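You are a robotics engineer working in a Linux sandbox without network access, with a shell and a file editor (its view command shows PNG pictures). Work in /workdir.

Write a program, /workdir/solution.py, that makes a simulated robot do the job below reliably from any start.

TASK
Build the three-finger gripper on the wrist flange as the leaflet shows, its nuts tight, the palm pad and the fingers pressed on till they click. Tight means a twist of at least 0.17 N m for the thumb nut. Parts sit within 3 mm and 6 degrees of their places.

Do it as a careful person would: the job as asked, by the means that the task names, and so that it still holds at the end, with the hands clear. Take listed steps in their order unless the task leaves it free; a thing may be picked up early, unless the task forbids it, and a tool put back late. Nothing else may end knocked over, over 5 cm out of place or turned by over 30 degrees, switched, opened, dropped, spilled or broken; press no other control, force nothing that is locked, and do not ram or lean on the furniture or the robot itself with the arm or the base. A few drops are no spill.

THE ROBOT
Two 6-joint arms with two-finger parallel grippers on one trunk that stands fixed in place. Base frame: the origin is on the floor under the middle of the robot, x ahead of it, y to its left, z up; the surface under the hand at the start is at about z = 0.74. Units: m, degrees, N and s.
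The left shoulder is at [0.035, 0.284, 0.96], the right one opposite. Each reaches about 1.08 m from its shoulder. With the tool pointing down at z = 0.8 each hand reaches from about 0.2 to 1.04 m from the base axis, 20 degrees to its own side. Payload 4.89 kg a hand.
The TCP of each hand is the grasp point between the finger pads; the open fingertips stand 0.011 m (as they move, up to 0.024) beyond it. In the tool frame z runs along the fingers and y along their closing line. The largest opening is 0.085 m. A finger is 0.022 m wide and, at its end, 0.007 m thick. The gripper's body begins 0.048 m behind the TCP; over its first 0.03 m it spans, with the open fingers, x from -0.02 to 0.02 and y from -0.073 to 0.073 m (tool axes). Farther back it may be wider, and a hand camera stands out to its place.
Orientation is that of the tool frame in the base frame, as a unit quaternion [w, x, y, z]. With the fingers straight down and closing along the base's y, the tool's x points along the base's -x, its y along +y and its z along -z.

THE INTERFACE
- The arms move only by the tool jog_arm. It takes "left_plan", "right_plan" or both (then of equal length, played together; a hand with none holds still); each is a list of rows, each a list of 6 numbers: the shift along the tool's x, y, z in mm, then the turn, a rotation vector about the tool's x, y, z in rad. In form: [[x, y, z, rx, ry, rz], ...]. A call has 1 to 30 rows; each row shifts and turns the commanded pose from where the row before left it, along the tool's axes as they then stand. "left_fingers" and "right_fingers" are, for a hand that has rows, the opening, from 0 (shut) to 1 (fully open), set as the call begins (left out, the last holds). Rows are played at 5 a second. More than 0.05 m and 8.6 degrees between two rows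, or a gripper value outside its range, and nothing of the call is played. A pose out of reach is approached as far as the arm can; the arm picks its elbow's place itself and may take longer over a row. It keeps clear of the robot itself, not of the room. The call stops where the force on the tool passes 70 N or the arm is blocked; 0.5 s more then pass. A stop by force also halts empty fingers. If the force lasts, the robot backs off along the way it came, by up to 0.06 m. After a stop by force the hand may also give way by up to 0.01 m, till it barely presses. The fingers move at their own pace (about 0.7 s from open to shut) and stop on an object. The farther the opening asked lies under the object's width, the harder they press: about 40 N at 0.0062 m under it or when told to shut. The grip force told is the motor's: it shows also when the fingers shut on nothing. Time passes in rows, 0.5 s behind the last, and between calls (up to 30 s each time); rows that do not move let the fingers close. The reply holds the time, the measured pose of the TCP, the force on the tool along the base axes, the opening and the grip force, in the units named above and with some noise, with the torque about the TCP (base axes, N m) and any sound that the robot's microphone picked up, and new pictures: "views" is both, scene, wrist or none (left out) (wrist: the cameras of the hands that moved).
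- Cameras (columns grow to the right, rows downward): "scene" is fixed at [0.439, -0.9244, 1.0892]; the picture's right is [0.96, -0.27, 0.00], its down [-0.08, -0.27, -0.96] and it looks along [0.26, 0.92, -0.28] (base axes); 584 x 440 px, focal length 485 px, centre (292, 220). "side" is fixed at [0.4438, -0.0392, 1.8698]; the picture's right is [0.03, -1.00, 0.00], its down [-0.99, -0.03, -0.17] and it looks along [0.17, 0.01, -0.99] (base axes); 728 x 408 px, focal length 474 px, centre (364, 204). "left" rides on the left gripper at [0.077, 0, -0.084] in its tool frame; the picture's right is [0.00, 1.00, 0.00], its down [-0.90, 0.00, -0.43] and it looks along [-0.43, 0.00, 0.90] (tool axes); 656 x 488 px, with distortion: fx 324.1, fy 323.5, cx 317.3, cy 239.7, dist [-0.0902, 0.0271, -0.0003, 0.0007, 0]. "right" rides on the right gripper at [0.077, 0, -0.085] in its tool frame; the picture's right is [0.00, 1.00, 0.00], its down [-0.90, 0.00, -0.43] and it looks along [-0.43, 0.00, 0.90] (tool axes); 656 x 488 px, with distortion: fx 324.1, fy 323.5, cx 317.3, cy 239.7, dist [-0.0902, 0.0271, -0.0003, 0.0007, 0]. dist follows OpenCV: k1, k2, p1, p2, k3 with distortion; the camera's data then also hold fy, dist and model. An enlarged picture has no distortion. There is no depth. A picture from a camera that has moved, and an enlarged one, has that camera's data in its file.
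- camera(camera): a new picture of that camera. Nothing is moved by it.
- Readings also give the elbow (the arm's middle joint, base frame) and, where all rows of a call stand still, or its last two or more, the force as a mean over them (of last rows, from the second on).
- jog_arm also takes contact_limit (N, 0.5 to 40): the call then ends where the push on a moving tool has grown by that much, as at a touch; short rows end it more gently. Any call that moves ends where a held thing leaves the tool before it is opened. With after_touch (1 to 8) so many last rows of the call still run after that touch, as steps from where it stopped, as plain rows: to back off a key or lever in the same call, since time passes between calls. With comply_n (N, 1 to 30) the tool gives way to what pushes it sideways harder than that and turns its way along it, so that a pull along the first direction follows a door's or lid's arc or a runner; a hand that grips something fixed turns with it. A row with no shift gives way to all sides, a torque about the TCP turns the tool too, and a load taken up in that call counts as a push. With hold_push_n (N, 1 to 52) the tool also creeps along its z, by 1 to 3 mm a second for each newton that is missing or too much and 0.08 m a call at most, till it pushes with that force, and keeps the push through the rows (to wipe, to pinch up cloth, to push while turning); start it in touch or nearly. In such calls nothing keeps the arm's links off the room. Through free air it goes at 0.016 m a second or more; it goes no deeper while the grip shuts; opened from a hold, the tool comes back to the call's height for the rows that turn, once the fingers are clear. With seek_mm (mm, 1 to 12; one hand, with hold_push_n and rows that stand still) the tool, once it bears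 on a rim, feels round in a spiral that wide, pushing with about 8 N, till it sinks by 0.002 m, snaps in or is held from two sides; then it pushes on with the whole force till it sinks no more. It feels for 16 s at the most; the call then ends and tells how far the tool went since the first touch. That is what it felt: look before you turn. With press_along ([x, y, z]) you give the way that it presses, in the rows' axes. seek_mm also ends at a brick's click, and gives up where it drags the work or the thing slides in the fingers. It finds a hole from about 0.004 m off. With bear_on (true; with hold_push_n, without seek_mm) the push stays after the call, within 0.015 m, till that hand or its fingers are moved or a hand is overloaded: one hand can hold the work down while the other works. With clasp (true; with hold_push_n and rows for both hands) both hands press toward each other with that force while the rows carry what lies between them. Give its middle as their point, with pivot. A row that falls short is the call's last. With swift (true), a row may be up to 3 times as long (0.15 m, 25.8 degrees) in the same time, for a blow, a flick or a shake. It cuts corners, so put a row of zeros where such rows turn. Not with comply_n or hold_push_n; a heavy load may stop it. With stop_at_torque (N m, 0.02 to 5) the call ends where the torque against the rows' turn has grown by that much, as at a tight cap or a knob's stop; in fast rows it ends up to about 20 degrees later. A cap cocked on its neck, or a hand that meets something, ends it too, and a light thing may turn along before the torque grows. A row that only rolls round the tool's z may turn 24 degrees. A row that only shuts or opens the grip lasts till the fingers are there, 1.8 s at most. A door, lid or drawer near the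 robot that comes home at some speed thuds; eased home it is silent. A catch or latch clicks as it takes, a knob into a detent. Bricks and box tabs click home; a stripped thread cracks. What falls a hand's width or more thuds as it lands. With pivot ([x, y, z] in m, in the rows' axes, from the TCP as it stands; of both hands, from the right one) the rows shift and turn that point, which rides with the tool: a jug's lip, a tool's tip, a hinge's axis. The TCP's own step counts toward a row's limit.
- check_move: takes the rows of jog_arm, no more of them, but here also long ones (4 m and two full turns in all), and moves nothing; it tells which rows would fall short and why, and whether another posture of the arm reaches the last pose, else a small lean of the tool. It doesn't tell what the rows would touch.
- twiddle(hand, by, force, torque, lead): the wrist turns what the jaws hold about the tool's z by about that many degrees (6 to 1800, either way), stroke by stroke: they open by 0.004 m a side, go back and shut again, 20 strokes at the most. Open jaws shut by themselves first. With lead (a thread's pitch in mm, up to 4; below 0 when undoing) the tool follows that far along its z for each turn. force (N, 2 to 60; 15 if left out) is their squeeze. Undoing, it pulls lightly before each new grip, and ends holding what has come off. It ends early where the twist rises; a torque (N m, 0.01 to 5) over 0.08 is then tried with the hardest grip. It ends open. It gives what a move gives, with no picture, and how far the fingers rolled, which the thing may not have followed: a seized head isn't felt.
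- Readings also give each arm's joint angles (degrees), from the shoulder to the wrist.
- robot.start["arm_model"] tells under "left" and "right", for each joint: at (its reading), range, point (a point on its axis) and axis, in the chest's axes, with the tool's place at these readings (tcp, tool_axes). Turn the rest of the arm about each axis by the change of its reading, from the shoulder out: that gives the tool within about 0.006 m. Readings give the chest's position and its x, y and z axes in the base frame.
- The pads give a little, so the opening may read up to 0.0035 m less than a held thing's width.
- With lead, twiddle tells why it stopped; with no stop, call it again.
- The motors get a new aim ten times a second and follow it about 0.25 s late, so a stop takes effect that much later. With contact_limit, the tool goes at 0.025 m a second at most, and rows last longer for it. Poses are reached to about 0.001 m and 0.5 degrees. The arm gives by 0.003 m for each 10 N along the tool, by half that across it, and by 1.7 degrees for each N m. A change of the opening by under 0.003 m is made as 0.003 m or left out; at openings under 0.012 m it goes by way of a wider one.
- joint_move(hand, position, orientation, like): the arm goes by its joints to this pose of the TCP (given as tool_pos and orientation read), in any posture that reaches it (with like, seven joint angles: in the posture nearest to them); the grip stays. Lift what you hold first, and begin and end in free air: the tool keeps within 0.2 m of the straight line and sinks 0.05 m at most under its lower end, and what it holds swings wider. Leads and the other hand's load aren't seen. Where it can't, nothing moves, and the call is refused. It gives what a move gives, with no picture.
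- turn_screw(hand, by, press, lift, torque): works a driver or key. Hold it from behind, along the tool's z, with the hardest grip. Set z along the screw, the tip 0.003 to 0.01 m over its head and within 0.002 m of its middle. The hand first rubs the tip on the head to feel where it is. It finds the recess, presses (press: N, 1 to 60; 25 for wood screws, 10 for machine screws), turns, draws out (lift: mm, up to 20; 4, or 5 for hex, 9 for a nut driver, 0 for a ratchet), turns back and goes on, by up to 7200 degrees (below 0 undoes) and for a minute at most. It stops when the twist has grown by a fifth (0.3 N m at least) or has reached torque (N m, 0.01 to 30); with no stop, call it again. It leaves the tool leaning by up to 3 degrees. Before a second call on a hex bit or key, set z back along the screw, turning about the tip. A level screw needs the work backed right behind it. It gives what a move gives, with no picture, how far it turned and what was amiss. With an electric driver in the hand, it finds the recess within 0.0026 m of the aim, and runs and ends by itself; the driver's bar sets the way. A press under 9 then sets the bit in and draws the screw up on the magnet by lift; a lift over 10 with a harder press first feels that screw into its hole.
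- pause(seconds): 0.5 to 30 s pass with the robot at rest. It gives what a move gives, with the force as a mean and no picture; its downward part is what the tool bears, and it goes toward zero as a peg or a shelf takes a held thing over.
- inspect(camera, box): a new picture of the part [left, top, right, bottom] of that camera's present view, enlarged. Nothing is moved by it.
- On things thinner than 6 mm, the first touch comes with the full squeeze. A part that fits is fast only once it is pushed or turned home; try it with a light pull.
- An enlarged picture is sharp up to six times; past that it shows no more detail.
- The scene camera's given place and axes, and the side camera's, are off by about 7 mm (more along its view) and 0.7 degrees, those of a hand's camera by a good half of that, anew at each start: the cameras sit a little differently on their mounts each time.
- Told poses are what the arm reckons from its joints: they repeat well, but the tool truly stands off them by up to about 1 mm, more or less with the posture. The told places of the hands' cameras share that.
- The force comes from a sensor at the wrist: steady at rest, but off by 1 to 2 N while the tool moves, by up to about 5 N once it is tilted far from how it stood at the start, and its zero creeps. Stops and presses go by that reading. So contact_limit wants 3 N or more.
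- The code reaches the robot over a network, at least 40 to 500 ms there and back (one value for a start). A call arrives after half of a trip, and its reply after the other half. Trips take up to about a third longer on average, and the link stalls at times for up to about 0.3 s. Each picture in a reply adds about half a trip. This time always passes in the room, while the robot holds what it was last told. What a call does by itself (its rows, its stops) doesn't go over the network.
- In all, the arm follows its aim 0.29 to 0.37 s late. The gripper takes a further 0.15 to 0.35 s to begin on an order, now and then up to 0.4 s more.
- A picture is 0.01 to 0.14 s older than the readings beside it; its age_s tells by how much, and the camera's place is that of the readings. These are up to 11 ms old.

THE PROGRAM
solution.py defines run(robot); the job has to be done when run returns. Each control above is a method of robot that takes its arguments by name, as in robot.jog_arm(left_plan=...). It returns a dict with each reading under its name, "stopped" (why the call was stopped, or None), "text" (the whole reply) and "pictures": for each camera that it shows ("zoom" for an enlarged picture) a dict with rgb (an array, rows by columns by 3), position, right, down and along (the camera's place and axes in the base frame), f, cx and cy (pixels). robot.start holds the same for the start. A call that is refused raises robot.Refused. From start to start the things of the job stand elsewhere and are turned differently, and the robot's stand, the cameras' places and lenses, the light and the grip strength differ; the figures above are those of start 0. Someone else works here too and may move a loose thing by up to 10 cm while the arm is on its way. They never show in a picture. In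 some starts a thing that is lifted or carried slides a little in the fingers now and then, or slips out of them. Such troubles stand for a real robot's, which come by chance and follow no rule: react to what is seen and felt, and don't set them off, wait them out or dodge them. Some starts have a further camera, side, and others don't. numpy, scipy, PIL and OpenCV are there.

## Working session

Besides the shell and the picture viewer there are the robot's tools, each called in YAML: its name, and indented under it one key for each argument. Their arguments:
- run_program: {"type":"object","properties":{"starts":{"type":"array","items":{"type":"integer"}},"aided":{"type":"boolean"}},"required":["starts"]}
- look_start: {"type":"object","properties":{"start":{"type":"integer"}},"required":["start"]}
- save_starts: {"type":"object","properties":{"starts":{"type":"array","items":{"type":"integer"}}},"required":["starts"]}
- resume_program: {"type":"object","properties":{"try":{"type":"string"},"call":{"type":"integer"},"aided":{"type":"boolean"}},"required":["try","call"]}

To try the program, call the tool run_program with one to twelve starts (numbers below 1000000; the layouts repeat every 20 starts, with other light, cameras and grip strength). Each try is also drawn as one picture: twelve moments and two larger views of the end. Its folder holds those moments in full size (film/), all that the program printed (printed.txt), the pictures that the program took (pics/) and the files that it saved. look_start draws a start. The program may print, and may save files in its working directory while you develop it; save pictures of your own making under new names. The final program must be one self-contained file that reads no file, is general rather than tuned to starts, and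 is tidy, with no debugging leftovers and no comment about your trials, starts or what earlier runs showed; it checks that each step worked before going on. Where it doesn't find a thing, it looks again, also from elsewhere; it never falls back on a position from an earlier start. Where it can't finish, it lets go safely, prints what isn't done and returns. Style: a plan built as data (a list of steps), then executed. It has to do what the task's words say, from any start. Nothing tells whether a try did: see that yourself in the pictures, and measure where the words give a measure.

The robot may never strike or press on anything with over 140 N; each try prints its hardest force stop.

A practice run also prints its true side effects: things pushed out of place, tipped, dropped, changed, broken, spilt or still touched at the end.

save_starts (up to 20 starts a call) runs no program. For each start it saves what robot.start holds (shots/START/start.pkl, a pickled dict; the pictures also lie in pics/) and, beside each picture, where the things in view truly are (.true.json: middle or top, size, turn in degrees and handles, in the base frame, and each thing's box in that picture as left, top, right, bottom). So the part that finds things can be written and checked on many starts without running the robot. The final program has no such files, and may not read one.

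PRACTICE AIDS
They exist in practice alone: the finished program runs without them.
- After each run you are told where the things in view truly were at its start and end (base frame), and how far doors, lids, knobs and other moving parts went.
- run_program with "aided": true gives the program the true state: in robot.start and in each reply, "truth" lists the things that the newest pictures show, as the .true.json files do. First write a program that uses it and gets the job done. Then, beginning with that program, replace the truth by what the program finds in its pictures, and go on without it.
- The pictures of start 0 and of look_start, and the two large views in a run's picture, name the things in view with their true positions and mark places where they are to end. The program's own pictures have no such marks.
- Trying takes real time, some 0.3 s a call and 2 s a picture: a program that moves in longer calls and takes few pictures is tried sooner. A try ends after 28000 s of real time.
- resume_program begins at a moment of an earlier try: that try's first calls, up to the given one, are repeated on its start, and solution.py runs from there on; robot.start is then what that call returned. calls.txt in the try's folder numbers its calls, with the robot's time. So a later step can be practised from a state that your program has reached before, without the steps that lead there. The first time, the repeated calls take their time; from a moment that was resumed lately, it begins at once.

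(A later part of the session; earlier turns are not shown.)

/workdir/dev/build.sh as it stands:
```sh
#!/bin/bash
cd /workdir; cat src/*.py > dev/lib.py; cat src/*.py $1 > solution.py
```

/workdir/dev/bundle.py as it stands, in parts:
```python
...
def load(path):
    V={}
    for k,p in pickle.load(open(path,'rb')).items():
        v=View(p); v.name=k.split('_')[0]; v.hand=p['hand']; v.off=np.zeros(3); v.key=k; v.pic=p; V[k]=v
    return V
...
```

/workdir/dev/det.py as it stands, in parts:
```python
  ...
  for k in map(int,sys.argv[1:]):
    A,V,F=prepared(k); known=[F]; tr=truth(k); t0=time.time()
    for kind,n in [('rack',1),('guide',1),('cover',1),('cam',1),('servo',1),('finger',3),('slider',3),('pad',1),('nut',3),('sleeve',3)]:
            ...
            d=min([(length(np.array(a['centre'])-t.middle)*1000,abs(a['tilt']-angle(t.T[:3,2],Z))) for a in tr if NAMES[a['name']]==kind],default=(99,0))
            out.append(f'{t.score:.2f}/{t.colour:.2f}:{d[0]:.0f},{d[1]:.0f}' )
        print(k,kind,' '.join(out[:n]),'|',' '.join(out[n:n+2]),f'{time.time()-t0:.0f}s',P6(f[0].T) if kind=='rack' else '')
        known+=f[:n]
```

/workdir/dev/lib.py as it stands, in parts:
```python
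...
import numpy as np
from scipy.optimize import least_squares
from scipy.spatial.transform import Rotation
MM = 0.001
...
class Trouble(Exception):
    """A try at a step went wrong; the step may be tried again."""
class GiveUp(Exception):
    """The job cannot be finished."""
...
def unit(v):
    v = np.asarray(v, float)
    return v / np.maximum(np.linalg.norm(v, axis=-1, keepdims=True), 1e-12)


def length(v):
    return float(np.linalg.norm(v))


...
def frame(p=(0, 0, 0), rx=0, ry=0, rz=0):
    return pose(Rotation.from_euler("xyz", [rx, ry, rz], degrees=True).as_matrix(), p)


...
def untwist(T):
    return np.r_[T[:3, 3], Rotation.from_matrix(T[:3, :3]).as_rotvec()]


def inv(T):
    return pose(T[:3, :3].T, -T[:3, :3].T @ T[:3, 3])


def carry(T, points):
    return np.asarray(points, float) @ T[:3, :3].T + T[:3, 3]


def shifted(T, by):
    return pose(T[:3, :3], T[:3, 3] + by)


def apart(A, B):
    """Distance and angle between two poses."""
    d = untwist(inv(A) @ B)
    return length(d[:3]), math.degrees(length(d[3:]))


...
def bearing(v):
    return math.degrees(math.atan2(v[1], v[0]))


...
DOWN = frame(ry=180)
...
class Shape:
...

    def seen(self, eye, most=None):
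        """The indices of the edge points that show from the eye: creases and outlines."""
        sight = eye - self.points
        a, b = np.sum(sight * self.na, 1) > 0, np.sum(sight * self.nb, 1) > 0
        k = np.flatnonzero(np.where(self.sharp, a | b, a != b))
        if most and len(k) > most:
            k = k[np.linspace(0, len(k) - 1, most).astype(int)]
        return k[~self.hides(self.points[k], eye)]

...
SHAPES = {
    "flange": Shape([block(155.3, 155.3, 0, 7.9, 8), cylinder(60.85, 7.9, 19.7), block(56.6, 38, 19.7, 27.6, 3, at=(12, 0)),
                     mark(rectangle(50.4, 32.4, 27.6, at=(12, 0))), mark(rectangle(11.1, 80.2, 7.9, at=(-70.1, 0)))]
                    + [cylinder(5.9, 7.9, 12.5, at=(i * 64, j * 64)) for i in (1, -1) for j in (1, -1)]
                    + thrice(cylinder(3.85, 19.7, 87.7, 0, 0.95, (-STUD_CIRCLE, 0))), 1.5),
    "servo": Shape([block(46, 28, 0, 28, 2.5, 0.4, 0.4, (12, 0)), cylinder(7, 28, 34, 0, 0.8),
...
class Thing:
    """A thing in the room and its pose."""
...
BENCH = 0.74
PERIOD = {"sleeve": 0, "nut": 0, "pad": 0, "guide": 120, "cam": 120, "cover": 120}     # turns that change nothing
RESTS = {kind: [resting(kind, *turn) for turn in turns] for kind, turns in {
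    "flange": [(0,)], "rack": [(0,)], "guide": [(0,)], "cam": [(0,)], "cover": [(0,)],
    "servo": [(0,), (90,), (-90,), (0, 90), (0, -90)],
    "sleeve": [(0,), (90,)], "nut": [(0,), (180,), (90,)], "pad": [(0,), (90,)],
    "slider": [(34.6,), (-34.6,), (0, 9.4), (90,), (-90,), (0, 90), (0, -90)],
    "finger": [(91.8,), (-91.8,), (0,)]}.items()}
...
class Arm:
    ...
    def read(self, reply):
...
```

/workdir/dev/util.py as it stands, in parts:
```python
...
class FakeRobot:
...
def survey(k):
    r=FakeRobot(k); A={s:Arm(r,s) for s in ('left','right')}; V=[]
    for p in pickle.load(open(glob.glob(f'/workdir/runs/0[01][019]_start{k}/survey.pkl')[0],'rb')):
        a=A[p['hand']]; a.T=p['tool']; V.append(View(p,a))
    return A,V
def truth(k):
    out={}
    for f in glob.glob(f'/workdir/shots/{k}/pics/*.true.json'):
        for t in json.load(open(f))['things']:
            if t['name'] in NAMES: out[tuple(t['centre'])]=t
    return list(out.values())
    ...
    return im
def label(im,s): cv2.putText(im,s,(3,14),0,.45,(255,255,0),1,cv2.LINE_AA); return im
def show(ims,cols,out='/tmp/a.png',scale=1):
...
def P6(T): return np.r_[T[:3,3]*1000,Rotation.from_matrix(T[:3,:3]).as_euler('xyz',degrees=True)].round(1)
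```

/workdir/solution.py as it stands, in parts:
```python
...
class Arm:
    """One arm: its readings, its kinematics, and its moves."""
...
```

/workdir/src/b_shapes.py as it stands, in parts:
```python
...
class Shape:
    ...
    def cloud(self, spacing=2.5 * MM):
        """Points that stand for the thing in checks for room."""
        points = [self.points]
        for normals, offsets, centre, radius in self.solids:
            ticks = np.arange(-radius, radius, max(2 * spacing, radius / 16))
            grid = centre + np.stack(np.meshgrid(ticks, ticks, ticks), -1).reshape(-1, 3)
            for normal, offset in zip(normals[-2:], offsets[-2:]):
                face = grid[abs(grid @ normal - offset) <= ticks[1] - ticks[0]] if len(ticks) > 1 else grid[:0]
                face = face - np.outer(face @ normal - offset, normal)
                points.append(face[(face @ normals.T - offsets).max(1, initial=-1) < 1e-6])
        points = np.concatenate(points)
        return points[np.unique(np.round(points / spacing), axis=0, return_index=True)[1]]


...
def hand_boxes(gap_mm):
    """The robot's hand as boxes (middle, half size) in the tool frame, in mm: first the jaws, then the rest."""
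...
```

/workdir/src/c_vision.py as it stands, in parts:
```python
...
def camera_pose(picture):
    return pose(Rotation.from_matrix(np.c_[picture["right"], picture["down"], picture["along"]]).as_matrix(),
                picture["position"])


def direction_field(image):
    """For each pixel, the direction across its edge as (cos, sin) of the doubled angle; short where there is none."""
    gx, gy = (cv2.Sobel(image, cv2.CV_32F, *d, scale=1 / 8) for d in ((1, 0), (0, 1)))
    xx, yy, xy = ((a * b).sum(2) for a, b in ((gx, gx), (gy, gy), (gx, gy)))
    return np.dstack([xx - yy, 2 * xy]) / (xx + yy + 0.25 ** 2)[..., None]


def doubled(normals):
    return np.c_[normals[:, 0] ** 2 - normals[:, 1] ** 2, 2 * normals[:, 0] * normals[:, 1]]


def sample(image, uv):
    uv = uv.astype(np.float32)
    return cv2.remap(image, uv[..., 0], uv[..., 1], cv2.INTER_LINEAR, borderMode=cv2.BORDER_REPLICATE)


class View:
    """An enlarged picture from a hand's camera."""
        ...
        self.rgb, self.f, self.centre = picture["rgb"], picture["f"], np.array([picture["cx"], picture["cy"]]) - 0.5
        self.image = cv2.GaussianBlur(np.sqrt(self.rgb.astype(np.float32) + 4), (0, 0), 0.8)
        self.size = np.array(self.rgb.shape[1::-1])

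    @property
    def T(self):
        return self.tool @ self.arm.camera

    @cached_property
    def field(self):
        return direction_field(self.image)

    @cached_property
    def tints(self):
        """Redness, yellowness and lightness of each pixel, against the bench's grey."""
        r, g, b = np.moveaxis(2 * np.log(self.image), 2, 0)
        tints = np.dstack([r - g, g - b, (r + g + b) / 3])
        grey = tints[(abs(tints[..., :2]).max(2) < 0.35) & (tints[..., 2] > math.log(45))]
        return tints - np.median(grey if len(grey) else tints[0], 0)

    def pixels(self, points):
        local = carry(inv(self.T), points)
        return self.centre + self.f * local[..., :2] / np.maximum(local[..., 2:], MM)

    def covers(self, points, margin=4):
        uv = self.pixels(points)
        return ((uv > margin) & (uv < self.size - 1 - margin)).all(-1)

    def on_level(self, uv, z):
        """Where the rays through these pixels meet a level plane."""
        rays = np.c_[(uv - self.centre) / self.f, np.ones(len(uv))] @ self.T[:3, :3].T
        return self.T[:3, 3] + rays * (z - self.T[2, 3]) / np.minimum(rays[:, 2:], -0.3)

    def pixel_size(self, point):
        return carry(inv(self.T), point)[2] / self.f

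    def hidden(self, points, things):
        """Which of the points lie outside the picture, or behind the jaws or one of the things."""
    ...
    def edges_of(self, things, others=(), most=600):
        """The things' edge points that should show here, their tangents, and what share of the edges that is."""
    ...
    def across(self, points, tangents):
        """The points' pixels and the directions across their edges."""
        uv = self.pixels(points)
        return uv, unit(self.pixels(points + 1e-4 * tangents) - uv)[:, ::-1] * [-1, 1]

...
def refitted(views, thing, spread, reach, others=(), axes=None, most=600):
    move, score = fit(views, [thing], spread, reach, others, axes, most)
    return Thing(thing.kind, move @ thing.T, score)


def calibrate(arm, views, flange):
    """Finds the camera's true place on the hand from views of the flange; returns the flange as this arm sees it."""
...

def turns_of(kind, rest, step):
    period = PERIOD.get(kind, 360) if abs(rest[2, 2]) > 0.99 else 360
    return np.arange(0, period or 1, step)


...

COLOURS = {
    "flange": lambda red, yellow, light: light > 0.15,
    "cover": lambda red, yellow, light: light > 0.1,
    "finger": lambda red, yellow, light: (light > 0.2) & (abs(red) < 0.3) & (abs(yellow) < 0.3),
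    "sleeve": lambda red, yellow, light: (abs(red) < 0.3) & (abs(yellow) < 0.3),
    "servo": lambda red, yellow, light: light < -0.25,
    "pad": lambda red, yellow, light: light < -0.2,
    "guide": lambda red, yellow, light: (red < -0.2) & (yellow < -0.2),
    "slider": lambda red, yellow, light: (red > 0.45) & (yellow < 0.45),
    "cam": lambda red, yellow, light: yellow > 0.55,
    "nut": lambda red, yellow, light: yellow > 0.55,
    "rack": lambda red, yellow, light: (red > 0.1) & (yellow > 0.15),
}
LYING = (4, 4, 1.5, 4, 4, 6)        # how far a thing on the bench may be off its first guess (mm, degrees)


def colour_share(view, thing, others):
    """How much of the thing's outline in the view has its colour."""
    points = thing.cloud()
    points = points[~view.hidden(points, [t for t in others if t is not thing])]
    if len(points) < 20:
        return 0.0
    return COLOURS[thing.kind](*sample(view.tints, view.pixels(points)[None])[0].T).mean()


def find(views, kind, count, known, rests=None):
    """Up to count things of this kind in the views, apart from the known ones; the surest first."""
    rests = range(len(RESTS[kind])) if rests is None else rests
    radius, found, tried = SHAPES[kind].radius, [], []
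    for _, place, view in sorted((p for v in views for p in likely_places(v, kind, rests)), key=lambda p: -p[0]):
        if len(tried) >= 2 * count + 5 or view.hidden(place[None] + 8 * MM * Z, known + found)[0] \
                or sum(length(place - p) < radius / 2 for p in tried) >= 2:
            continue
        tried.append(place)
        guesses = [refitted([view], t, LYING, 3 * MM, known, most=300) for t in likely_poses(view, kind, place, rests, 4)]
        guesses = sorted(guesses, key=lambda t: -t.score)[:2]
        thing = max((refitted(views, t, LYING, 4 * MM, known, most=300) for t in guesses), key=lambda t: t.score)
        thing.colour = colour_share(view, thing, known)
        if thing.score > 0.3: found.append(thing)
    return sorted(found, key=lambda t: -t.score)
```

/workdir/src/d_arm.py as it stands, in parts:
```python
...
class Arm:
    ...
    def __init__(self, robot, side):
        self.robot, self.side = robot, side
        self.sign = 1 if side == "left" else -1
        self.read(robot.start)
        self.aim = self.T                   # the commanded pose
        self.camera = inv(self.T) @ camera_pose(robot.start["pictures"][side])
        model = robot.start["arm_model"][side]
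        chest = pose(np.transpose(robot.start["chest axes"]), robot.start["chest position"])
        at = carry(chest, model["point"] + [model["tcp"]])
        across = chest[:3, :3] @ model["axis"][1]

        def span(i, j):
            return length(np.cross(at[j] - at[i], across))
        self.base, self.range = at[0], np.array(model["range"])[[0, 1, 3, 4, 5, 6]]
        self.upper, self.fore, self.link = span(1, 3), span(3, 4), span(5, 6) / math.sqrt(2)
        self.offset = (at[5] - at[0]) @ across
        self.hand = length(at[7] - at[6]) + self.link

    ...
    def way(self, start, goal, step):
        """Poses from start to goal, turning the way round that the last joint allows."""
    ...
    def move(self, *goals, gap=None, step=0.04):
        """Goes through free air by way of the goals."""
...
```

```bash
cd /workdir && python3 - <<'E'
s=open('src/c_vision.py').read()
a=s.index('def turns_of'); 
s=s[:a]+'''COLOURS = {
    "flange": lambda red, yellow, light: light > 0.15,
    "cover": lambda red, yellow, light: light > 0.1,
    "finger": lambda red, yellow, light: (light > 0.2) & (abs(red) < 0.3) & (abs(yellow) < 0.3),
    "sleeve": lambda red, yellow, light: (abs(red) < 0.3) & (abs(yellow) < 0.3),
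    "servo": lambda red, yellow, light: light < -0.25,
    "pad": lambda red, yellow, light: light < -0.2,
    "guide": lambda red, yellow, light: (red < -0.2) & (yellow < -0.2),
    "slider": lambda red, yellow, light: (red > 0.45) & (yellow < 0.45),
    "cam": lambda red, yellow, light: yellow > 0.55,
    "nut": lambda red, yellow, light: yellow > 0.55,
    "rack": lambda red, yellow, light: (red > 0.1) & (yellow > 0.15),
}


def turns_of(kind, rest, step):
    period = PERIOD.get(kind, 360) if abs(rest[2, 2]) > 0.99 else 360
    return np.arange(0, period or 1, step)


@lru_cache(maxsize=None)
def stencils(kind, which):
    """A resting thing's edges from above at each turn, as kernels; with their height and the size of their cells."""
    shape, rest = SHAPES[kind], RESTS[kind][which]
    k = shape.seen(carry(inv(rest), 2 * Z))
    points, tangents = carry(rest, shape.points[k]), shape.tangents[k] @ rest[:3, :3].T
    heights = points[:, 2]
    height = max(heights, key=lambda z: np.sum(abs(heights - z) < 3 * MM) + z)
    keep = (abs(heights - height) < 12 * MM) & (abs(tangents[:, 2]) < 0.8)
    cell = max(1.2 * MM, shape.radius / 22)
    n, kernels = int(shape.radius / cell) + 1, []
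    for turn in turns_of(kind, rest, 7.5):
        R, kernel = frame(rz=turn)[:3, :3], np.zeros((2 * n + 1, 2 * n + 1, 2), np.float32)
        i, j = np.round(points[keep] @ R[:2].T / cell).astype(int).T + n
        np.add.at(kernel, (j, i), -doubled(unit(tangents[keep] @ R[:2].T)) / keep.sum())
        kernels.append(kernel)
    return height, cell, kernels


def likely_places(view, kind, which):
    """The places on the bench where this view has the outline and colour of such a thing, with their scores."""
    height, cell, kernels = stencils(kind, which)
    corners = view.on_level(view.size * np.array([[0, 0], [0, 1], [1, 0], [1, 1]]), BENCH + height)
    x, y = (np.arange(corners[:, i].min(), corners[:, i].max(), cell) for i in (0, 1))
    grid = np.dstack([*np.meshgrid(x, y), np.full((len(y), len(x)), BENCH + height)])
    uv, inside, n = view.pixels(grid), view.covers(grid), len(kernels[0]) // 2
    soft = cv2.GaussianBlur(view.image, (0, 0), 0.5 * cell / view.pixel_size(grid[inside].mean(0)))
    field = direction_field(sample(soft, uv)) * inside[..., None]
    coloured = cv2.blur(sample(view.coloured(kind), uv) * inside, (n, n))
    busy = cv2.blur(np.linalg.norm(field, axis=2), (2 * n, 2 * n))
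    score = np.zeros(inside.shape, np.float32)
    for rows, columns in find_objects(label((coloured > 0.12) & (busy > 0.03) & inside)[0]):
        box = tuple(slice(max(s.start - n, 0), s.stop + n) for s in (rows, columns))
        for kernel in kernels:
            match = sum(cv2.filter2D(field[box][..., c], -1, kernel[..., c], borderType=cv2.BORDER_CONSTANT) for c in (0, 1))
            score[box] = np.maximum(score[box], match * np.minimum(coloured[box] / 0.3, 1))
    peaks = (score == cv2.dilate(score, np.ones((n + 1, n + 1)))) & (score > 0.15) & inside
    return [(s, np.r_[p[:2], BENCH], view) for s, p in zip(score[peaks], grid[peaks])]


def likely_poses(view, kind, place, rests, count):
    """The ways of lying near this place that best explain the view."""
    shape, size, found = SHAPES[kind], view.pixel_size(place), []
    cell = max(1.1 * MM, shape.radius / 32)
    field = cv2.GaussianBlur(view.field, (0, 0), cell / size)
    shifts = np.reshape(np.meshgrid(*[np.arange(-7, 8) * cell / size] * 2), (2, -1)).T
    for rest in (RESTS[kind][which] for which in rests):
        for turn in turns_of(kind, rest, 7.5):
            T = frame(place, rz=turn) @ rest
            k = shape.seen(carry(inv(T), view.T[:3, 3]), 200)
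            uv, normals = view.across(carry(T, shape.points[k]), shape.tangents[k] @ T[:3, :3].T)
            scores = sample(field, uv + shifts[:, None]).reshape(len(shifts), -1) @ doubled(normals).ravel() / len(k)
            middle = carry(T, shape.middle)
            to = view.on_level(view.pixels(middle) + shifts[[scores.argmax()]], middle[2])[0]
            found.append(Thing(kind, shifted(T, to - middle), scores.max()))
    picked = []
    for thing in sorted(found, key=lambda t: -t.score):
        if len(picked) < count and all(apart(thing.T, t.T)[1] > 20 for t in picked):
            picked.append(thing)
    return picked


def rating(views, thing, others):
    """How well the views bear a thing out by its edges and its colour, from 0 to 1; None if they hardly show it."""
    edges, colours, shares = [], [], []
    for view in views:
        if view.covers(thing.middle, -thing.shape.radius / view.pixel_size(thing.middle)):
            points, tangents, share = view.edges_of([thing], others, 300)
            cloud = thing.cloud()
            cloud = cloud[~view.hidden(cloud, [t for t in others if t is not thing])]
            if share > 0.3 and len(cloud):
                edges.append(view.match(points, tangents, max(1.2, 0.5 * MM / view.pixel_size(thing.middle)))[1].mean())
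                colours.append(sample(view.coloured(thing.kind), view.pixels(cloud)[None]).mean())
                shares.append(share)
    if shares:
        return np.average(edges, weights=shares) * min(1, 0.4 + 1.2 * np.average(colours, weights=shares))


def find(views, kind, count, known, rests):
    """Up to count things of this kind in the views, apart from the known ones; the surest first."""
    radius, found, tried = SHAPES[kind].radius, [], []
    places = [place for view in views for which in rests for place in likely_places(view, kind, which)]
    for _, place, view in sorted(places, key=lambda p: -p[0]):
        sure = [t for t in found if t.score > 0.62]
        near = [v for p, v in tried if length(place - p) < radius / 2]
        if len(tried) >= 3 * count + 5 or view in near or len(near) > 1 \\
                or any(length((t.middle - place)[:2]) < radius / 2 for t in sure) \\
                or view.hidden(place[None] + 14 * MM * Z, known)[0]:
            continue
        tried.append((place, view))
        guesses = [refitted([view], t, (4, 4, 1.5, 5, 5, 6), 3 * MM, known, most=300)
                   for t in likely_poses(view, kind, place, rests, 4)]
        for thing in sorted(guesses, key=lambda t: -t.score)[:2]:
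            for reach in (5 * MM, 2 * MM):
                thing = refitted(views, thing, (4, 4, 4, 5, 5, 6), reach, known, most=300)
            thing.score = rating(views, thing, known) or 0
            found.append(thing)
    picked = []
    for thing in sorted(found, key=lambda t: -t.score):
        if thing.score > 0.3 and not any(overlap(thing, t) for t in known + picked):
            picked.append(thing)
    return picked


def overlap(a, b):
    """Whether two things would have to fill the same room."""
    if length(a.middle - b.middle) > a.shape.radius + b.shape.radius:
        return False
    inside = b.shape.depth(carry(inv(b.T), a.cloud()))
    return np.mean(inside > 2 * MM) > 0.05 or np.mean(inside > -1.5 * MM) > 0.3
'''
s=s.replace('''    def pixels(self, points):''','''    def coloured(self, kind):
        return COLOURS[kind](*np.moveaxis(self.tints, 2, 0)).astype(np.float32)

    def pixels(self, points):''')
open('src/c_vision.py','w').write(s)
s=open('src/a_geometry.py').read()
s=s.replace('from scipy.optimize','from scipy.ndimage import find_objects, label\nfrom scipy.optimize')
open('src/a_geometry.py','w').write(s)
s=open('src/b_shapes.py').read()
s=s.replace('''    def seen(self, eye''','''    def depth(self, points):
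        """How deep the points lie in the solids; below zero outside."""
        return np.max([(offsets - points @ normals.T).min(1) for normals, offsets, _, _ in self.solids], 0)

    def seen(self, eye''')
open('src/b_shapes.py','w').write(s)
s=open('dev/util.py').read().replace('def label(','def caption(')
open('dev/util.py','w').write(s)
s=open('dev/det.py').read().replace("{t.score:.2f}/{t.colour:.2f}","{t.score:.2f}")
s=s.replace('''        print(k,kind,' '.join(out[:n]),'|',' '.join(out[n:n+2]),f'{time.time()-t0:.0f}s',P6(f[0].T) if kind=='rack' else '')
        known+=f[:n]''','''        line+=f' {kind[:3]} '+' '.join(out[:n])+'|'+''.join(o[:4] for o in out[n:n+1])
        known+=f[:n]
    print(k,line,f'{time.time()-t0:.0f}s',flush=True); pickle.dump([(t.kind,t.T,t.score) for t in known],open(f'/tmp/det{k}.pkl','wb'))''').replace("t0=time.time()","t0=time.time(); line=''")
open('dev/det.py','w').write(s)
E
cat src/*.py > dev/lib.py; export NOBUILD=1 OMP_NUM_THREADS=1 OPENBLAS_NUM_THREADS=1; (python3 dev/det.py 0 1 2 3 4 5 6 7 8 9 > /tmp/o1 & python3 dev/det.py 10 11 12 13 14 15 16 17 18 19 > /tmp/o2; wait); cat /tmp/o1 /tmp/o2 | sed 's/0\././g'
```

```text
0  rac .63:99,0|.52 gui .75:2,0| cov .83:2,1|.39 cam .77:2,2| ser .81:2,0|.41 fin .81:3,0 .75:1,0 .73:198,1|.40 sli .82:2,1 .82:2,1 .81:2,1|.32 pad .81:2,3|.44 nut .85:2,1 .80:2,1 .76:2,9|.48 sle .78:2,1 .74:2,1 .71:1,7|.54 35s
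1  rac .51:99,0|.38 gui .77:3,1| cov .79:3,0|.36 cam .80:3,1| ser .85:3,1|.41 fin .75:4,1 .74:338,6 .71:4,2|.41 sli .80:3,1 .76:3,1 .75:4,1| pad .74:4,3|.43 nut .82:4,7 .78:4,6 .75:3,2|.39 sle .82:2,0 .73:2,0 .71:2,7|.59 37s
2  rac .51:99,0| gui .68:2,0| cov .70:2,1|.34 cam .63:3,1| ser .74:3,1|.46 fin .78:283,1 .75:2,1 .70:2,2|.47 sli .70:3,4 .66:2,0 .53:2,0| pad .70:1,2|.39 nut .62:1,2 .58:2,5 .51:2,9|.49 sle .84:3,2 .61:2,5 .58:3,2|.54 39s
3  rac .66:99,0| gui .66:5,1| cov .80:4,1|.36 cam .75:4,0| ser .72:5,1|.38 fin .83:213,0 .76:4,1 .74:4,0|.45 sli .82:4,1 .80:5,1 .76:4,1|.31 pad .85:4,1|.44 nut .87:4,2 .83:5,7 .81:4,4|.41 sle .81:5,2 .77:5,8 .64:2,8|.62 35s
4  rac .60:99,0|.42 gui .71:4,0| cov .85:3,0| cam .78:4,1| ser .84:5,1|.54 fin .82:4,1 .80:122,2 .78:4,1|.37 sli .76:3,1 .74:4,0 .74:3,1|.50 pad .79:3,1|.50 nut .85:4,6 .84:10,16 .83:7,3|.47 sle .76:5,4 .73:5,3 .72:4,0|.52 37s
5  rac .59:99,0|.38 gui .64:3,1| cov .81:2,1|.34 cam .66:1,0| ser .83:3,0|.42 fin .88:1,4 .81:127,1 .71:3,1|.47 sli .78:3,0 .78:3,1 .75:3,1|.32 pad .89:4,3|.45 nut .82:3,0 .82:3,2 .76:3,3|.39 sle .68:4,7 .65:2,3 .55:2,3|.55 37s
6  rac .62:99,0| gui .70:6,2| cov .86:5,0|.32 cam .63:7,3| ser .69:5,2|.45 fin .87:5,0 .81:315,1 .78:6,0|.48 sli .80:6,0 .78:5,1 .77:6,1|.38 pad .78:6,1|.47 nut .95:7,11 .86:6,1 .61:5,4|.44 sle .63:8,5 .62:8,3 .58:8,4|.51 38s
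7  rac .62:99,0|.45 gui .69:4,0| cov .76:5,1|.42 cam .70:3,2| ser .69:4,0|.37 fin .68:6,2 .67:58,1 .67:5,1|.46 sli .75:4,1 .72:5,0 .70:4,1| pad .73:5,0|.46 nut .75:4,4 .72:5,4 .71:5,2|.43 sle .82:3,3 .70:4,2 .69:4,1|.58 36s
8  rac .61:99,0|.36 gui .66:2,1| cov .82:2,1|.38 cam .69:2,1| ser .77:1,1|.38 fin .87:395,1 .81:3,0 .76:2,0|.36 sli .80:3,1 .71:4,1 .69:2,1|.31 pad .82:1,1|.48 nut .81:2,1 .80:3,6 .79:503,8|.72 sle .64:1,3 .62:2,3 .61:2,2|.56 38s
9  rac .55:99,0| gui .80:2,0| cov .77:2,1|.37 cam .80:2,1| ser .86:2,1|.37 fin .77:3,1 .70:3,2 .59:389,2|.47 sli .78:2,0 .72:2,0 .71:3,1| pad .64:3,2|.48 nut .68:3,1 .68:3,3 .67:3,1|.43 sle .73:1,7 .72:2,1 .71:2,4|.59 38s
10  rac .62:99,0| gui .69:2,1| cov .75:3,1|.36 cam .79:3,1| ser .81:3,0|.37 fin .82:288,8 .79:3,0 .72:4,1|.39 sli .82:3,1 .73:3,0 .69:4,1| pad .82:3,1|.52 nut .84:4,3 .81:4,2 .73:5,2|.34 sle .89:9,5 .82:3,1 .73:1,6|.47 37s
11  rac .55:99,0|.39 gui .65:3,1| cov .72:1,1|.34 cam .54:4,2| ser .69:2,1|.46 fin .82:286,12 .58:2,0 .53:2,1|.37 sli .85:1,1 .79:1,1 .78:2,1|.50 pad .67:3,10|.43 nut .81:2,6 .69:3,10 .61:3,4|.49 sle .63:2,7 .62:2,3 .60:3,4|.48 34s
12  rac .61:99,0| gui .76:5,1| cov .82:4,1|.34 cam .73:7,1| ser .83:6,0|.38 fin .81:140,0 .77:5,1 .77:5,0|.36 sli .83:5,1 .78:5,0 .75:6,2|.31 pad .75:5,2|.43 nut .83:5,7 .79:5,1 .73:4,3|.39 sle .86:7,3 .77:7,7 .76:6,0|.50 38s
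13  rac .66:99,0| gui .78:2,0| cov .83:3,0|.41 cam .75:2,1| ser .87:3,1|.39 fin .80:3,1 .76:4,0 .75:413,0|.40 sli .80:3,0 .77:3,1 .76:3,1| pad .86:4,1|.48 nut .85:3,2 .82:3,2 .81:3,2|.51 sle .84:3,3 .77:4,6 .73:3,0|.58 37s
14  rac .61:99,0|.33 gui .62:2,0| cov .82:1,0|.39 cam .59:3,1| ser .70:2,1|.51 fin .78:244,0 .76:1,0 .47:354,11|.43 sli .82:1,1 .80:3,2 .75:1,2|.37 pad .80:1,3|.52 nut .84:1,1 .79:2,2 .69:2,1| sle .63:2,8 .61:148,3 .61:3,6|.58 35s
15  rac .57:99,0| gui .56:3,0| cov .55:2,3|.38 cam .58:2,2| ser .70:4,0|.44 fin .63:3,2 .62:357,3 .62:3,2|.46 sli .82:4,0 .77:1,1 .59:1,7|.32 pad .73:2,1|.48 nut .95:10,13 .68:4,1 .57:2,3|.38 sle .64:3,2 .61:2,5 .58:161,11|.56 39s
16  rac .56:99,0| gui .74:5,0| cov .78:4,1|.41 cam .77:4,1| ser .79:4,0|.46 fin .76:4,1 .70:5,1 .53:298,2|.46 sli .72:4,1 .68:5,2 .65:4,2| pad .76:4,3|.49 nut .71:4,5 .64:4,4 .56:4,2|.33 sle .79:4,1 .79:6,4 .71:3,2|.61 36s
17  rac .60:99,0|.39 gui .71:4,0| cov .82:4,1|.35 cam .71:3,1| ser .72:4,0|.35 fin .76:3,1 .74:247,1 .68:4,1|.46 sli .73:3,0 .71:3,0 .62:4,0| pad .78:4,2|.46 nut .83:4,2 .79:4,4 .71:4,1|.43 sle .72:4,2 .70:3,1 .63:5,6|.49 37s
18  rac .54:99,0|.42 gui .77:2,0| cov .85:3,1|.37 cam .79:3,1| ser .73:3,0|.43 fin .76:185,1 .75:2,3 .75:3,0|.44 sli .79:5,1 .78:3,0 .72:4,1|.30 pad .76:5,2|.43 nut .77:3,4 .77:5,1 .74:5,2|.40 sle .78:4,3 .77:4,1 .77:4,2|.54 42s
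19  rac .67:99,0| gui .75:4,0| cov .86:3,1|.37 cam .79:3,0| ser .84:3,0|.41 fin .77:4,1 .75:5,3 .70:411,1|.44 sli .82:4,1 .80:3,1 .80:4,1| pad .76:4,1|.42 nut .84:3,4 .83:2,2 .80:3,1|.43 sle .79:6,7 .75:3,0 .73:3,1|.57 39s
```

```bash
cd /workdir
cat > /tmp/s.py <<'E'
import sys; sys.path.insert(0,'/workdir/dev')
from util import *
r=FakeRobot(0); a=Arm(r,'right'); print(a.range, a.base,a.hand)
print({k:v for k,v in r.start['pictures']['right'].items() if k!='rgb'})
print([k for k in r.start])
for k,s in SHAPES.items(): print(k,len(s.points),len(s.cloud()),end='; ')
# green table height by stereo on layout 3
A,V=survey(0)
E
python3 /tmp/s.py; cat runs/007_start0/calls.txt | head -20
```

```text
[[-170.  170.]
 [ -95.  112.]
 [   2.  164.]
 [ -66.  273.]
 [-170.  170.]
 [-175.  175.]] [ 0.06 -0.42  0.96] 0.24211469263164015
{'position': array([ 0.58, -0.3 ,  1.17]), 'right': array([ 0.,  1., -0.]), 'down': array([ 0.9 , -0.  ,  0.43]), 'along': array([ 0.43, -0.  , -0.9 ]), 'f': 324.1, 'cx': 317.3, 'cy': 239.7, 'fy': 323.5, 'dist': array([-0.09,  0.03, -0.  ,  0.  ,  0.  ]), 'model': 'radial', 'age_s': 0.054}
['stopped', 'text', 'clock', 'left_tool_pos', 'left_orientation', 'left_ft_force', 'left_ft_torque', 'left_finger_gap', 'left_gripper_force', 'left_joint angles', 'left_elbow', 'right_tool_pos', 'right_orientation', 'right_ft_force', 'right_ft_torque', 'right_finger_gap', 'right_gripper_force', 'right_joint angles', 'right_elbow', 'chest position', 'chest axes', 'pictures', 'arm_model']
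flange 8180 4638; servo 1686 506; sleeve 1280 432; guide 3752 2683; cam 1953 873; slider 1335 324; cover 1646 1662; nut 896 322; pad 768 304; finger 1192 433; rack 1468 1596; leaflet 725 877; 1 2.6 s jog_arm
2 6.3 s jog_arm
3 6.5 s inspect
4 10.1 s jog_arm
5 10.3 s inspect
6 12.9 s jog_arm
7 15.2 s jog_arm
8 15.4 s inspect
9 19.0 s jog_arm
10 19.2 s inspect
11 22.9 s jog_arm
12 25.0 s jog_arm
13 26.1 s jog_arm
14 27.2 s jog_arm
15 28.3 s jog_arm
16 29.4 s jog_arm
17 30.4 s jog_arm
18 31.5 s jog_arm
19 32.6 s jog_arm
20 33.7 s jog_arm
```

```bash
cd /workdir && python3 - <<'E'
s=open('src/b_shapes.py').read()
a=s.index("            ticks = np.arange(-radius"); b=s.index("        points = np.concatenate(points)\n        return points[np.unique")
s=s[:a]+'''            cell = max(2 * spacing, radius / 16)
            grid = centre + np.reshape(np.meshgrid(*[np.arange(-radius, radius, cell)] * 3), (3, -1)).T
            heights = grid @ normals.T - offsets
            face, height = heights.argmax(1), heights.max(1)
            points.append((grid - height[:, None] * normals[face])[(height <= 0) & (height > -cell)])
'''+s[b:]
open('src/b_shapes.py','w').write(s)

s=open('src/c_vision.py').read()
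a=s.index("    @cached_property\n    def tints"); b=s.index("    def coloured")
s=s[:a]+'''    @cached_property
    def raw_tints(self):
        r, g, b = np.moveaxis(2 * np.log(self.image), 2, 0)
        return np.dstack([r - g, g - b, (r + g + b) / 3])

    @cached_property
    def tints(self):
        """Redness, yellowness and lightness of each pixel, against the bench's grey."""
        tints = self.raw_tints - np.r_[self.arm.grey, 0].astype(np.float32)
        grey = (abs(tints[..., :2]).max(2) < 0.08) & (tints[..., 2] > math.log(45))
        tints[..., 2] -= np.median(tints[grey, 2]) if grey.any() else math.log(120)
        return tints

'''+s[b:]
open('src/c_vision.py','w').write(s)

s=open('src/d_arm.py').read()
s=s.replace('''        self.camera = inv(self.T) @ camera_pose(robot.start["pictures"][side])
''','''        self.lens = robot.start["pictures"][side]
        self.camera = inv(self.T) @ camera_pose(self.lens)
        self.grey = np.zeros(2)             # the bench's redness and yellowness in this camera
        self.load = None                    # the thing in the jaws, with its pose in the tool frame
''')
s+='''
    def look(self, points=None):
        """An enlarged picture of these points, or of all that the jaws leave in view."""
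        height, width = self.lens["rgb"].shape[:2]
        box = np.array([0.2 * width, 0, 0.77 * width, 0.57 * height])
        if points is not None:
            local = carry(inv(self.T @ self.camera), points)
            xy = np.clip(local[:, :2] / np.maximum(local[:, 2:], 0.02), -1, 1)
            squeeze = 1 + self.lens.get("dist", [0])[0] * np.sum(xy * xy, 1, keepdims=True)
            uv = xy * squeeze * self.lens["f"] + [self.lens["cx"], self.lens["cy"]]
            half = np.array([width, height]) * np.clip(np.max((np.ptp(uv, axis=0) + 20) / [width, height]), 1 / 6, 1) / 2
            middle = np.clip((uv.min(0) + uv.max(0)) / 2, half, [width, height] - half)
            box = np.r_[middle - half, middle + half]
        reply = self.robot.inspect(camera=self.side, box=[int(round(v)) for v in box])
        return View(reply["pictures"]["zoom"], self)
'''
open('src/d_arm.py','w').write(s)
E
cat > src/e_bench.py <<'E'


# ---------------------------------------------------------------------------------------------------------- bench

SIGHT = unit([-0.146, 0, 0.989])        # a line of sight, in the tool frame, that passes well clear of the jaws
SURVEY = [(0.44, 0.36), (0.44, 0.12), (0.66, 0.12), (0.86, 0.12), (0.88, 0.36), (0.66, 0.36)]
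CALIBRATION = [(0, 0, 0, 0.34), (0, 0, 24, 0.25), (75, 22, 0, 0.25), (140, 0, 0, 0.24), (0, 0, -20, 0.26),
               (-75, -22, 0, 0.25), (-140, 0, 12, 0.24)]        # the hand's turn, its two tilts, and its distance
CELL = 5 * MM
MAP = np.stack(np.meshgrid(np.arange(0.2, 1.3, CELL), np.arange(-0.8, 0.8, CELL), [BENCH], indexing="ij"), -1)[:, :, 0]


def room_for(arm, T, gap, points, load=None):
    """How far the jaws, and the rest of the hand with its load, stay from the points and the bench; None out of reach."""
    posture = arm.posture(T)
    if posture is None or arm.sign * T[1, 3] < -0.22:
        return None
    middles, halves = (a * MM for a in hand_boxes(round(gap / MM)))
    if load is not None:
        corners = carry(load.T, load.shape.corners)
        middles = np.vstack([middles, (corners.max(0) + corners.min(0)) / 2])
        halves = np.vstack([halves, np.ptp(corners, axis=0) / 2])
    gaps = T[2, 3] + middles @ T[2, :3] - halves @ abs(T[2, :3]) - BENCH
    local = carry(inv(T), points)
    local = local[((local > (middles - halves).min(0) - 0.02) & (local < (middles + halves).max(0) + 0.02)).all(1)]
    if len(local):
        outside = np.maximum(abs(local[:, None] - middles) - halves, 0)
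        gaps = np.minimum(gaps, np.sqrt(np.einsum("ijk,ijk->ij", outside, outside).min(0)))
    balls = posture[1]
    tall = points[points[:, 2] > (balls[:, 2] - balls[:, 3]).min() - 0.02]
    wrist = (np.linalg.norm(tall[:, None] - balls[:, :3], axis=2) - balls[:, 3]).min(initial=0.02)
    jaws = [0, 1, 6, 7]
    return min(gaps[jaws].min(), 0.02), min(np.delete(gaps, jaws).min(), wrist, (balls[:, 2] - balls[:, 3]).min() - BENCH)


class Bench:
    """What stands where, and the means to look at it and to get about in it."""

    def __init__(self, robot, needed):
        self.arms = [Arm(robot, "right"), Arm(robot, "left")]
        self.needed = needed                # how many of each kind are not yet built in
        self.fixtures, self.built, self.loose = [], [], []
        self.clutter = np.zeros((0, 3))     # points that stand for all that is on the bench and has no model
        self.open = np.zeros(MAP.shape[:2], bool)

    @property
    def things(self):
        return self.fixtures + self.built + self.loose

    def obstacles(self, but=None):
        return np.concatenate([self.clutter] + [t.cloud() for t in self.things if t is not but])

    # Getting about

    def route(self, arm, start, goal, gap):
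        """Poses to pass on the way to the goal that keep the hand and its load clear; None if there are none."""
        points = self.obstacles()

        def room(T):
            return min(room_for(arm, T, gap, points, arm.load) or [-1])

        def clear(a, b):
            return all(room(T) >= min(15 * MM, *(r + 0.15 * length(T[:3, 3] - end[:3, 3]) - MM for end, r in ends))
                       and room(T) >= 0 for T in arm.way(a, b, 0.02))

        def raised(T, z, pull):
            return shifted(T, max(z - T[2, 3], 0) * Z + pull * unit((arm.base - T[:3, 3]) * [1, 1, 0]))
        ends = [(T, room(T)) for T in (start, goal)]
        if clear(start, goal):
            return [goal]
        for z, pull in sorted(itertools.product(BENCH + np.arange(0.07, 0.32, 0.03), (0, 0.06, 0.14)), key=sum):
            ups = [next((W for W in (raised(T, z, 0), raised(T, z, pull)) if room(W) > 0 and clear(T, W)), None)
                   for T in (start, goal)]
            if all(W is not None for W in ups):
                stops = [ups[0], raised(start, z, pull), raised(goal, z, pull), ups[1]]
                if all(map(clear, stops, stops[1:])):
                    return stops + [goal]

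    def travel(self, arm, goal, gap=None):
        """Takes the hand to the goal through free air, with the other arm out of the way."""
        for other in self.arms:
            if other is not arm and apart(other.T, self.parking(other))[0] > 0.01:
                self.go(other, self.parking(other))
        self.go(arm, goal, gap)

    def go(self, arm, goal, gap=None):
        stops = self.route(arm, arm.aim, goal, max(arm.gap, gap or 0))
        if stops is None:
            raise Trouble(f"the {arm.side} hand has no clear way")
        arm.move(*stops, gap=gap)

    @staticmethod
    def parking(arm):
        return frame((0.45, 0.5 * arm.sign, BENCH + 0.34)) @ DOWN

    # Looking

    def look_from(self, arm, target, distance, turns=(0,), tilt=(0, 0)):
        """Aims the hand's camera at the target; tells whether there was a pose to do it from."""
        points, outward = self.obstacles(), frame(rz=bearing(target - arm.base))
        for lean, turn in itertools.product(range(0, 41, 8), turns):
            T = outward @ frame(ry=-lean) @ inv(outward) @ frame(rx=tilt[0], ry=tilt[1]) @ frame(rz=turn) @ DOWN
            sight = T[:3, :3] @ SIGHT
            T[:3, 3] = target + sight * distance / sight[2] - T[:3, :3] @ arm.camera[:3, 3]
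            if min(room_for(arm, T, arm.gap, points) or [-1]) > 15 * MM:
                self.travel(arm, T)
                return True
        return False

    def arms_for(self, place):
        """The arms, first the one that has the shorter way to this place."""
        return sorted(self.arms, key=lambda arm: length(arm.T[:3, 3] - place) - 0.5 * arm.sign * place[1])

    def sweep(self, shift=(0, 0)):
        """Views of the whole bench."""
        views = []
        for arm in sorted(self.arms, key=lambda arm: -apart(arm.T, self.parking(arm))[0]):
            for x, y in SURVEY:
                if self.look_from(arm, np.array([x + shift[0], arm.sign * (y + shift[1]), BENCH]), 0.39):
                    views.append(arm.look())
            tints = np.concatenate([v.raw_tints[::8, ::8].reshape(-1, 3) for v in views if v.arm is arm])
            arm.grey = np.median(tints[tints[:, 2] > math.log(60), :2], 0)
        return views

    def survey(self):
        """Finds the flange, calibrates both cameras on it, and maps the bench."""
        views = []
        for shift in ((0, 0), (0.08, -0.12), (-0.08, 0.12)):
            views += self.sweep(shift)
            flanges = [t for arm in self.arms for t in find([v for v in views if v.arm is arm], "flange", 1, [], [0])]
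            self.built = sorted((t for t in flanges if t.score > 0.45), key=lambda t: -t.score)[:1]
            if self.built:
                break
        else:
            raise GiveUp("the wrist flange is nowhere to be seen")
        for arm in sorted(self.arms, key=lambda arm: -apart(arm.T, self.parking(arm))[0]):
            flange = self.built[0]
            close = [arm.look(carry(flange.T, flange.shape.corners)) for turn, *tilt, distance in CALIBRATION
                     if self.look_from(arm, carry(flange.T, 20 * MM * Z), distance, (turn, turn / 2), tilt)]
            self.built = [calibrate(arm, close, flange)]
            views += close[:1]
        return views
E
cat > /tmp/t.py <<'E'


def run(robot):
    import pickle, time
    pics=[]
    class R:
        start=robot.start
        def __getattr__(s,k): return getattr(robot,k)
        def inspect(s,**kw):
            r=robot.inspect(**kw); p=r['pictures']['zoom']; a=[a for a in b.arms if a.side==kw['camera']][0]
            p['hand']=a.side; p['tool']=a.T; p['gap']=a.gap; pics.append(p); return r
    b=Bench(R(),{})
    c0=[a.camera for a in b.arms]
    try:
        t=time.process_time(); b.survey()
        for a,c in zip(b.arms,c0): print(a.side,np.round(untwist(inv(c)@a.camera)*[1e3,1e3,1e3,57.3,57.3,57.3],2))
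        print(np.round(untwist(b.built[0].T)*[1e3,1e3,1e3,57.3,57.3,57.3],2),len(pics),time.process_time()-t)
    finally:
        pickle.dump(dict(pics=pics,cam={a.side:a.camera for a in b.arms},grey={a.side:a.grey for a in b.arms},flange=b.built[0].T if b.built else None),open('cal.pkl','wb'))
E
dev/build.sh /tmp/t.py
```

```text
(no output)
```

run_program:
  starts: [21,22,34]

```text
start 21: the program ran to its end; ended at 100 s after 55 calls; force stops 0; side effects: none; picture: runs/012_start21/film.png
truly, at the start (base frame, m): servo motor middle [0.574, 0.161, 0.761], turned -123.0 degrees; spacer sleeve middle [0.507, 0.191, 0.754], turned -107.0 degrees; spacer sleeve middle [0.795, 0.201, 0.754], turned -72.0 degrees; spacer sleeve middle [0.514, -0.038, 0.754], turned -59.0 degrees; guide plate middle [0.687, 0.136, 0.752], turned 171.0 degrees; cam disc middle [0.709, 0.32, 0.749], turned 2.0 degrees; finger slider middle [0.77, 0.019, 0.757], turned -159.0 degrees; finger slider middle [0.693, -0.341, 0.756], turned 18.0 degrees; finger slider middle [0.744, -0.078, 0.761], turned 65.0 degrees; cover plate middle [0.746, -0.209, 0.751], turned -98.0 degrees; thumb nut middle [0.562, -0.413, 0.749], turned -21.0 degrees; thumb nut middle [0.758, -0.372, 0.749], turned 131.0 degrees; thumb nut middle [0.59, -0.088, 0.749], turned -134.0 degrees; palm pad middle [0.952, -0.3, 0.748], turned -41.0 degrees; gripper finger middle [0.527, -0.175, 0.75], turned 57.0 degrees; gripper finger middle [0.513, -0.309, 0.755], turned 180.0 degrees
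truly, at the end (base frame, m): servo motor middle [0.574, 0.161, 0.761], turned -123.0 degrees; spacer sleeve middle [0.507, 0.191, 0.754], turned -107.0 degrees; spacer sleeve middle [0.795, 0.201, 0.754], turned -72.0 degrees; spacer sleeve middle [0.514, -0.038, 0.754], turned -59.0 degrees; guide plate middle [0.687, 0.136, 0.752], turned 171.0 degrees; cam disc middle [0.709, 0.32, 0.749], turned 2.0 degrees; finger slider middle [0.77, 0.019, 0.757], turned -159.0 degrees; finger slider middle [0.693, -0.341, 0.756], turned 18.0 degrees; finger slider middle [0.744, -0.078, 0.761], turned 65.0 degrees; cover plate middle [0.746, -0.209, 0.751], turned -98.0 degrees; thumb nut middle [0.562, -0.413, 0.749], turned -21.0 degrees; thumb nut middle [0.758, -0.372, 0.749], turned 131.0 degrees; thumb nut middle [0.59, -0.088, 0.749], turned -134.0 degrees; palm pad middle [0.952, -0.3, 0.748], turned -41.0 degrees; gripper finger middle [0.527, -0.175, 0.75], turned 57.0 degrees; gripper finger middle [0.513, -0.309, 0.755], turned 180.0 degrees
right [ 2.07  1.36 -4.74  0.43  0.43  0.15]
left [ 0.03 -1.17 -1.23 -0.19 -0.06  0.06]
[ 6.7493e+02 -1.0230e+01  7.3982e+02  0.0000e+00 -1.0000e-02 -1.4000e-01] 26 6.476076181

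start 22: the program ran to its end; ended at 99 s after 55 calls; force stops 0; side effects: none; picture: runs/012_start22/film.png
truly, at the start (base frame, m): servo motor middle [0.616, 0.289, 0.761], turned -139.0 degrees; spacer sleeve middle [0.737, 0.222, 0.754], turned -20.0 degrees; spacer sleeve middle [0.511, 0.507, 0.754], turned 133.0 degrees; spacer sleeve middle [0.796, 0.213, 0.754], turned -173.0 degrees; guide plate middle [0.508, 0.187, 0.752], turned -179.0 degrees; cam disc middle [0.799, 0.311, 0.749], turned 119.0 degrees; finger slider middle [0.607, 0.2, 0.75], turned -76.0 degrees; finger slider middle [0.776, -0.267, 0.756], turned 30.0 degrees; finger slider middle [0.721, -0.099, 0.756], turned 69.0 degrees; cover plate middle [0.905, -0.222, 0.751], turned -95.0 degrees; thumb nut middle [0.828, -0.121, 0.749], turned 106.0 degrees; thumb nut middle [0.52, -0.279, 0.749], turned -79.0 degrees; thumb nut middle [0.791, -0.196, 0.749], turned 84.0 degrees; palm pad middle [0.475, -0.183, 0.748], turned 50.0 degrees; gripper finger middle [0.836, -0.029, 0.75], turned -95.0 degrees; gripper finger middle [0.743, 0.061, 0.758], turned -107.0 degrees
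truly, at the end (base frame, m): servo motor middle [0.616, 0.289, 0.761], turned -139.0 degrees; spacer sleeve middle [0.737, 0.222, 0.754], turned -20.0 degrees; spacer sleeve middle [0.511, 0.507, 0.754], turned 133.0 degrees; spacer sleeve middle [0.796, 0.213, 0.754], turned -173.0 degrees; guide plate middle [0.508, 0.187, 0.752], turned -179.0 degrees; cam disc middle [0.799, 0.311, 0.749], turned 119.0 degrees; finger slider middle [0.607, 0.2, 0.75], turned -76.0 degrees; finger slider middle [0.776, -0.267, 0.756], turned 30.0 degrees; finger slider middle [0.721, -0.099, 0.756], turned 69.0 degrees; cover plate middle [0.905, -0.222, 0.751], turned -95.0 degrees; thumb nut middle [0.828, -0.121, 0.749], turned 106.0 degrees; thumb nut middle [0.52, -0.279, 0.749], turned -79.0 degrees; thumb nut middle [0.791, -0.196, 0.749], turned 84.0 degrees; palm pad middle [0.475, -0.183, 0.748], turned 50.0 degrees; gripper finger middle [0.836, -0.029, 0.75], turned -95.0 degrees; gripper finger middle [0.743, 0.061, 0.758], turned -107.0 degrees
right [ 1.84 -1.29  1.06 -0.01  0.29 -0.18]
left [ 4.37  2.04  2.18 -0.21 -0.05 -0.2 ]
[6.7477e+02 9.0170e+01 7.3968e+02 0.0000e+00 3.0000e-02 0.0000e+00] 26 6.823536299000001

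start 34: the program ran to its end; ended at 88 s after 56 calls; force stops 0; side effects: none; picture: runs/012_start34/film.png
truly, at the start (base frame, m): servo motor middle [0.606, 0.111, 0.761], turned -100.0 degrees; spacer sleeve middle [0.671, 0.174, 0.754], turned -24.0 degrees; spacer sleeve middle [0.732, 0.089, 0.754], turned 121.0 degrees; spacer sleeve middle [0.732, 0.297, 0.754], turned -38.0 degrees; guide plate middle [0.856, 0.135, 0.752], turned -8.0 degrees; cam disc middle [0.922, 0.301, 0.749], turned 69.0 degrees; finger slider middle [0.681, -0.447, 0.756], turned -167.0 degrees; finger slider middle [0.587, 0.046, 0.756], turned -167.0 degrees; finger slider middle [0.867, -0.106, 0.76], turned 75.0 degrees; cover plate middle [0.839, -0.205, 0.751], turned -96.0 degrees; thumb nut middle [0.58, -0.066, 0.749], turned -56.0 degrees; thumb nut middle [1.046, -0.377, 0.749], turned -152.0 degrees; thumb nut middle [0.838, 0.026, 0.749], turned 153.0 degrees; palm pad middle [1.034, -0.284, 0.748], turned -164.0 degrees; gripper finger middle [0.594, -0.366, 0.75], turned 107.0 degrees; gripper finger middle [0.68, -0.104, 0.755], turned 155.0 degrees
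truly, at the end (base frame, m): servo motor middle [0.606, 0.111, 0.761], turned -100.0 degrees; spacer sleeve middle [0.671, 0.174, 0.754], turned -24.0 degrees; spacer sleeve middle [0.732, 0.089, 0.754], turned 121.0 degrees; spacer sleeve middle [0.732, 0.297, 0.754], turned -38.0 degrees; guide plate middle [0.856, 0.135, 0.752], turned -8.0 degrees; cam disc middle [0.922, 0.301, 0.749], turned 69.0 degrees; finger slider middle [0.681, -0.447, 0.756], turned -167.0 degrees; finger slider middle [0.587, 0.046, 0.756], turned -167.0 degrees; finger slider middle [0.867, -0.106, 0.76], turned 75.0 degrees; cover plate middle [0.839, -0.205, 0.751], turned -96.0 degrees; thumb nut middle [0.58, -0.066, 0.749], turned -56.0 degrees; thumb nut middle [1.046, -0.377, 0.749], turned -152.0 degrees; thumb nut middle [0.838, 0.026, 0.749], turned 153.0 degrees; palm pad middle [1.034, -0.284, 0.748], turned -164.0 degrees; gripper finger middle [0.594, -0.366, 0.75], turned 107.0 degrees; gripper finger middle [0.68, -0.104, 0.755], turned 155.0 degrees
right [-0.98  0.97  0.78 -0.35  0.15 -0.21]
left [-4.92  0.74  4.4   0.12 -0.55  0.18]
[ 7.7487e+02 -5.9850e+01  7.3954e+02  2.0000e-02  2.0000e-02  5.0000e-02] 26 7.294669719
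```

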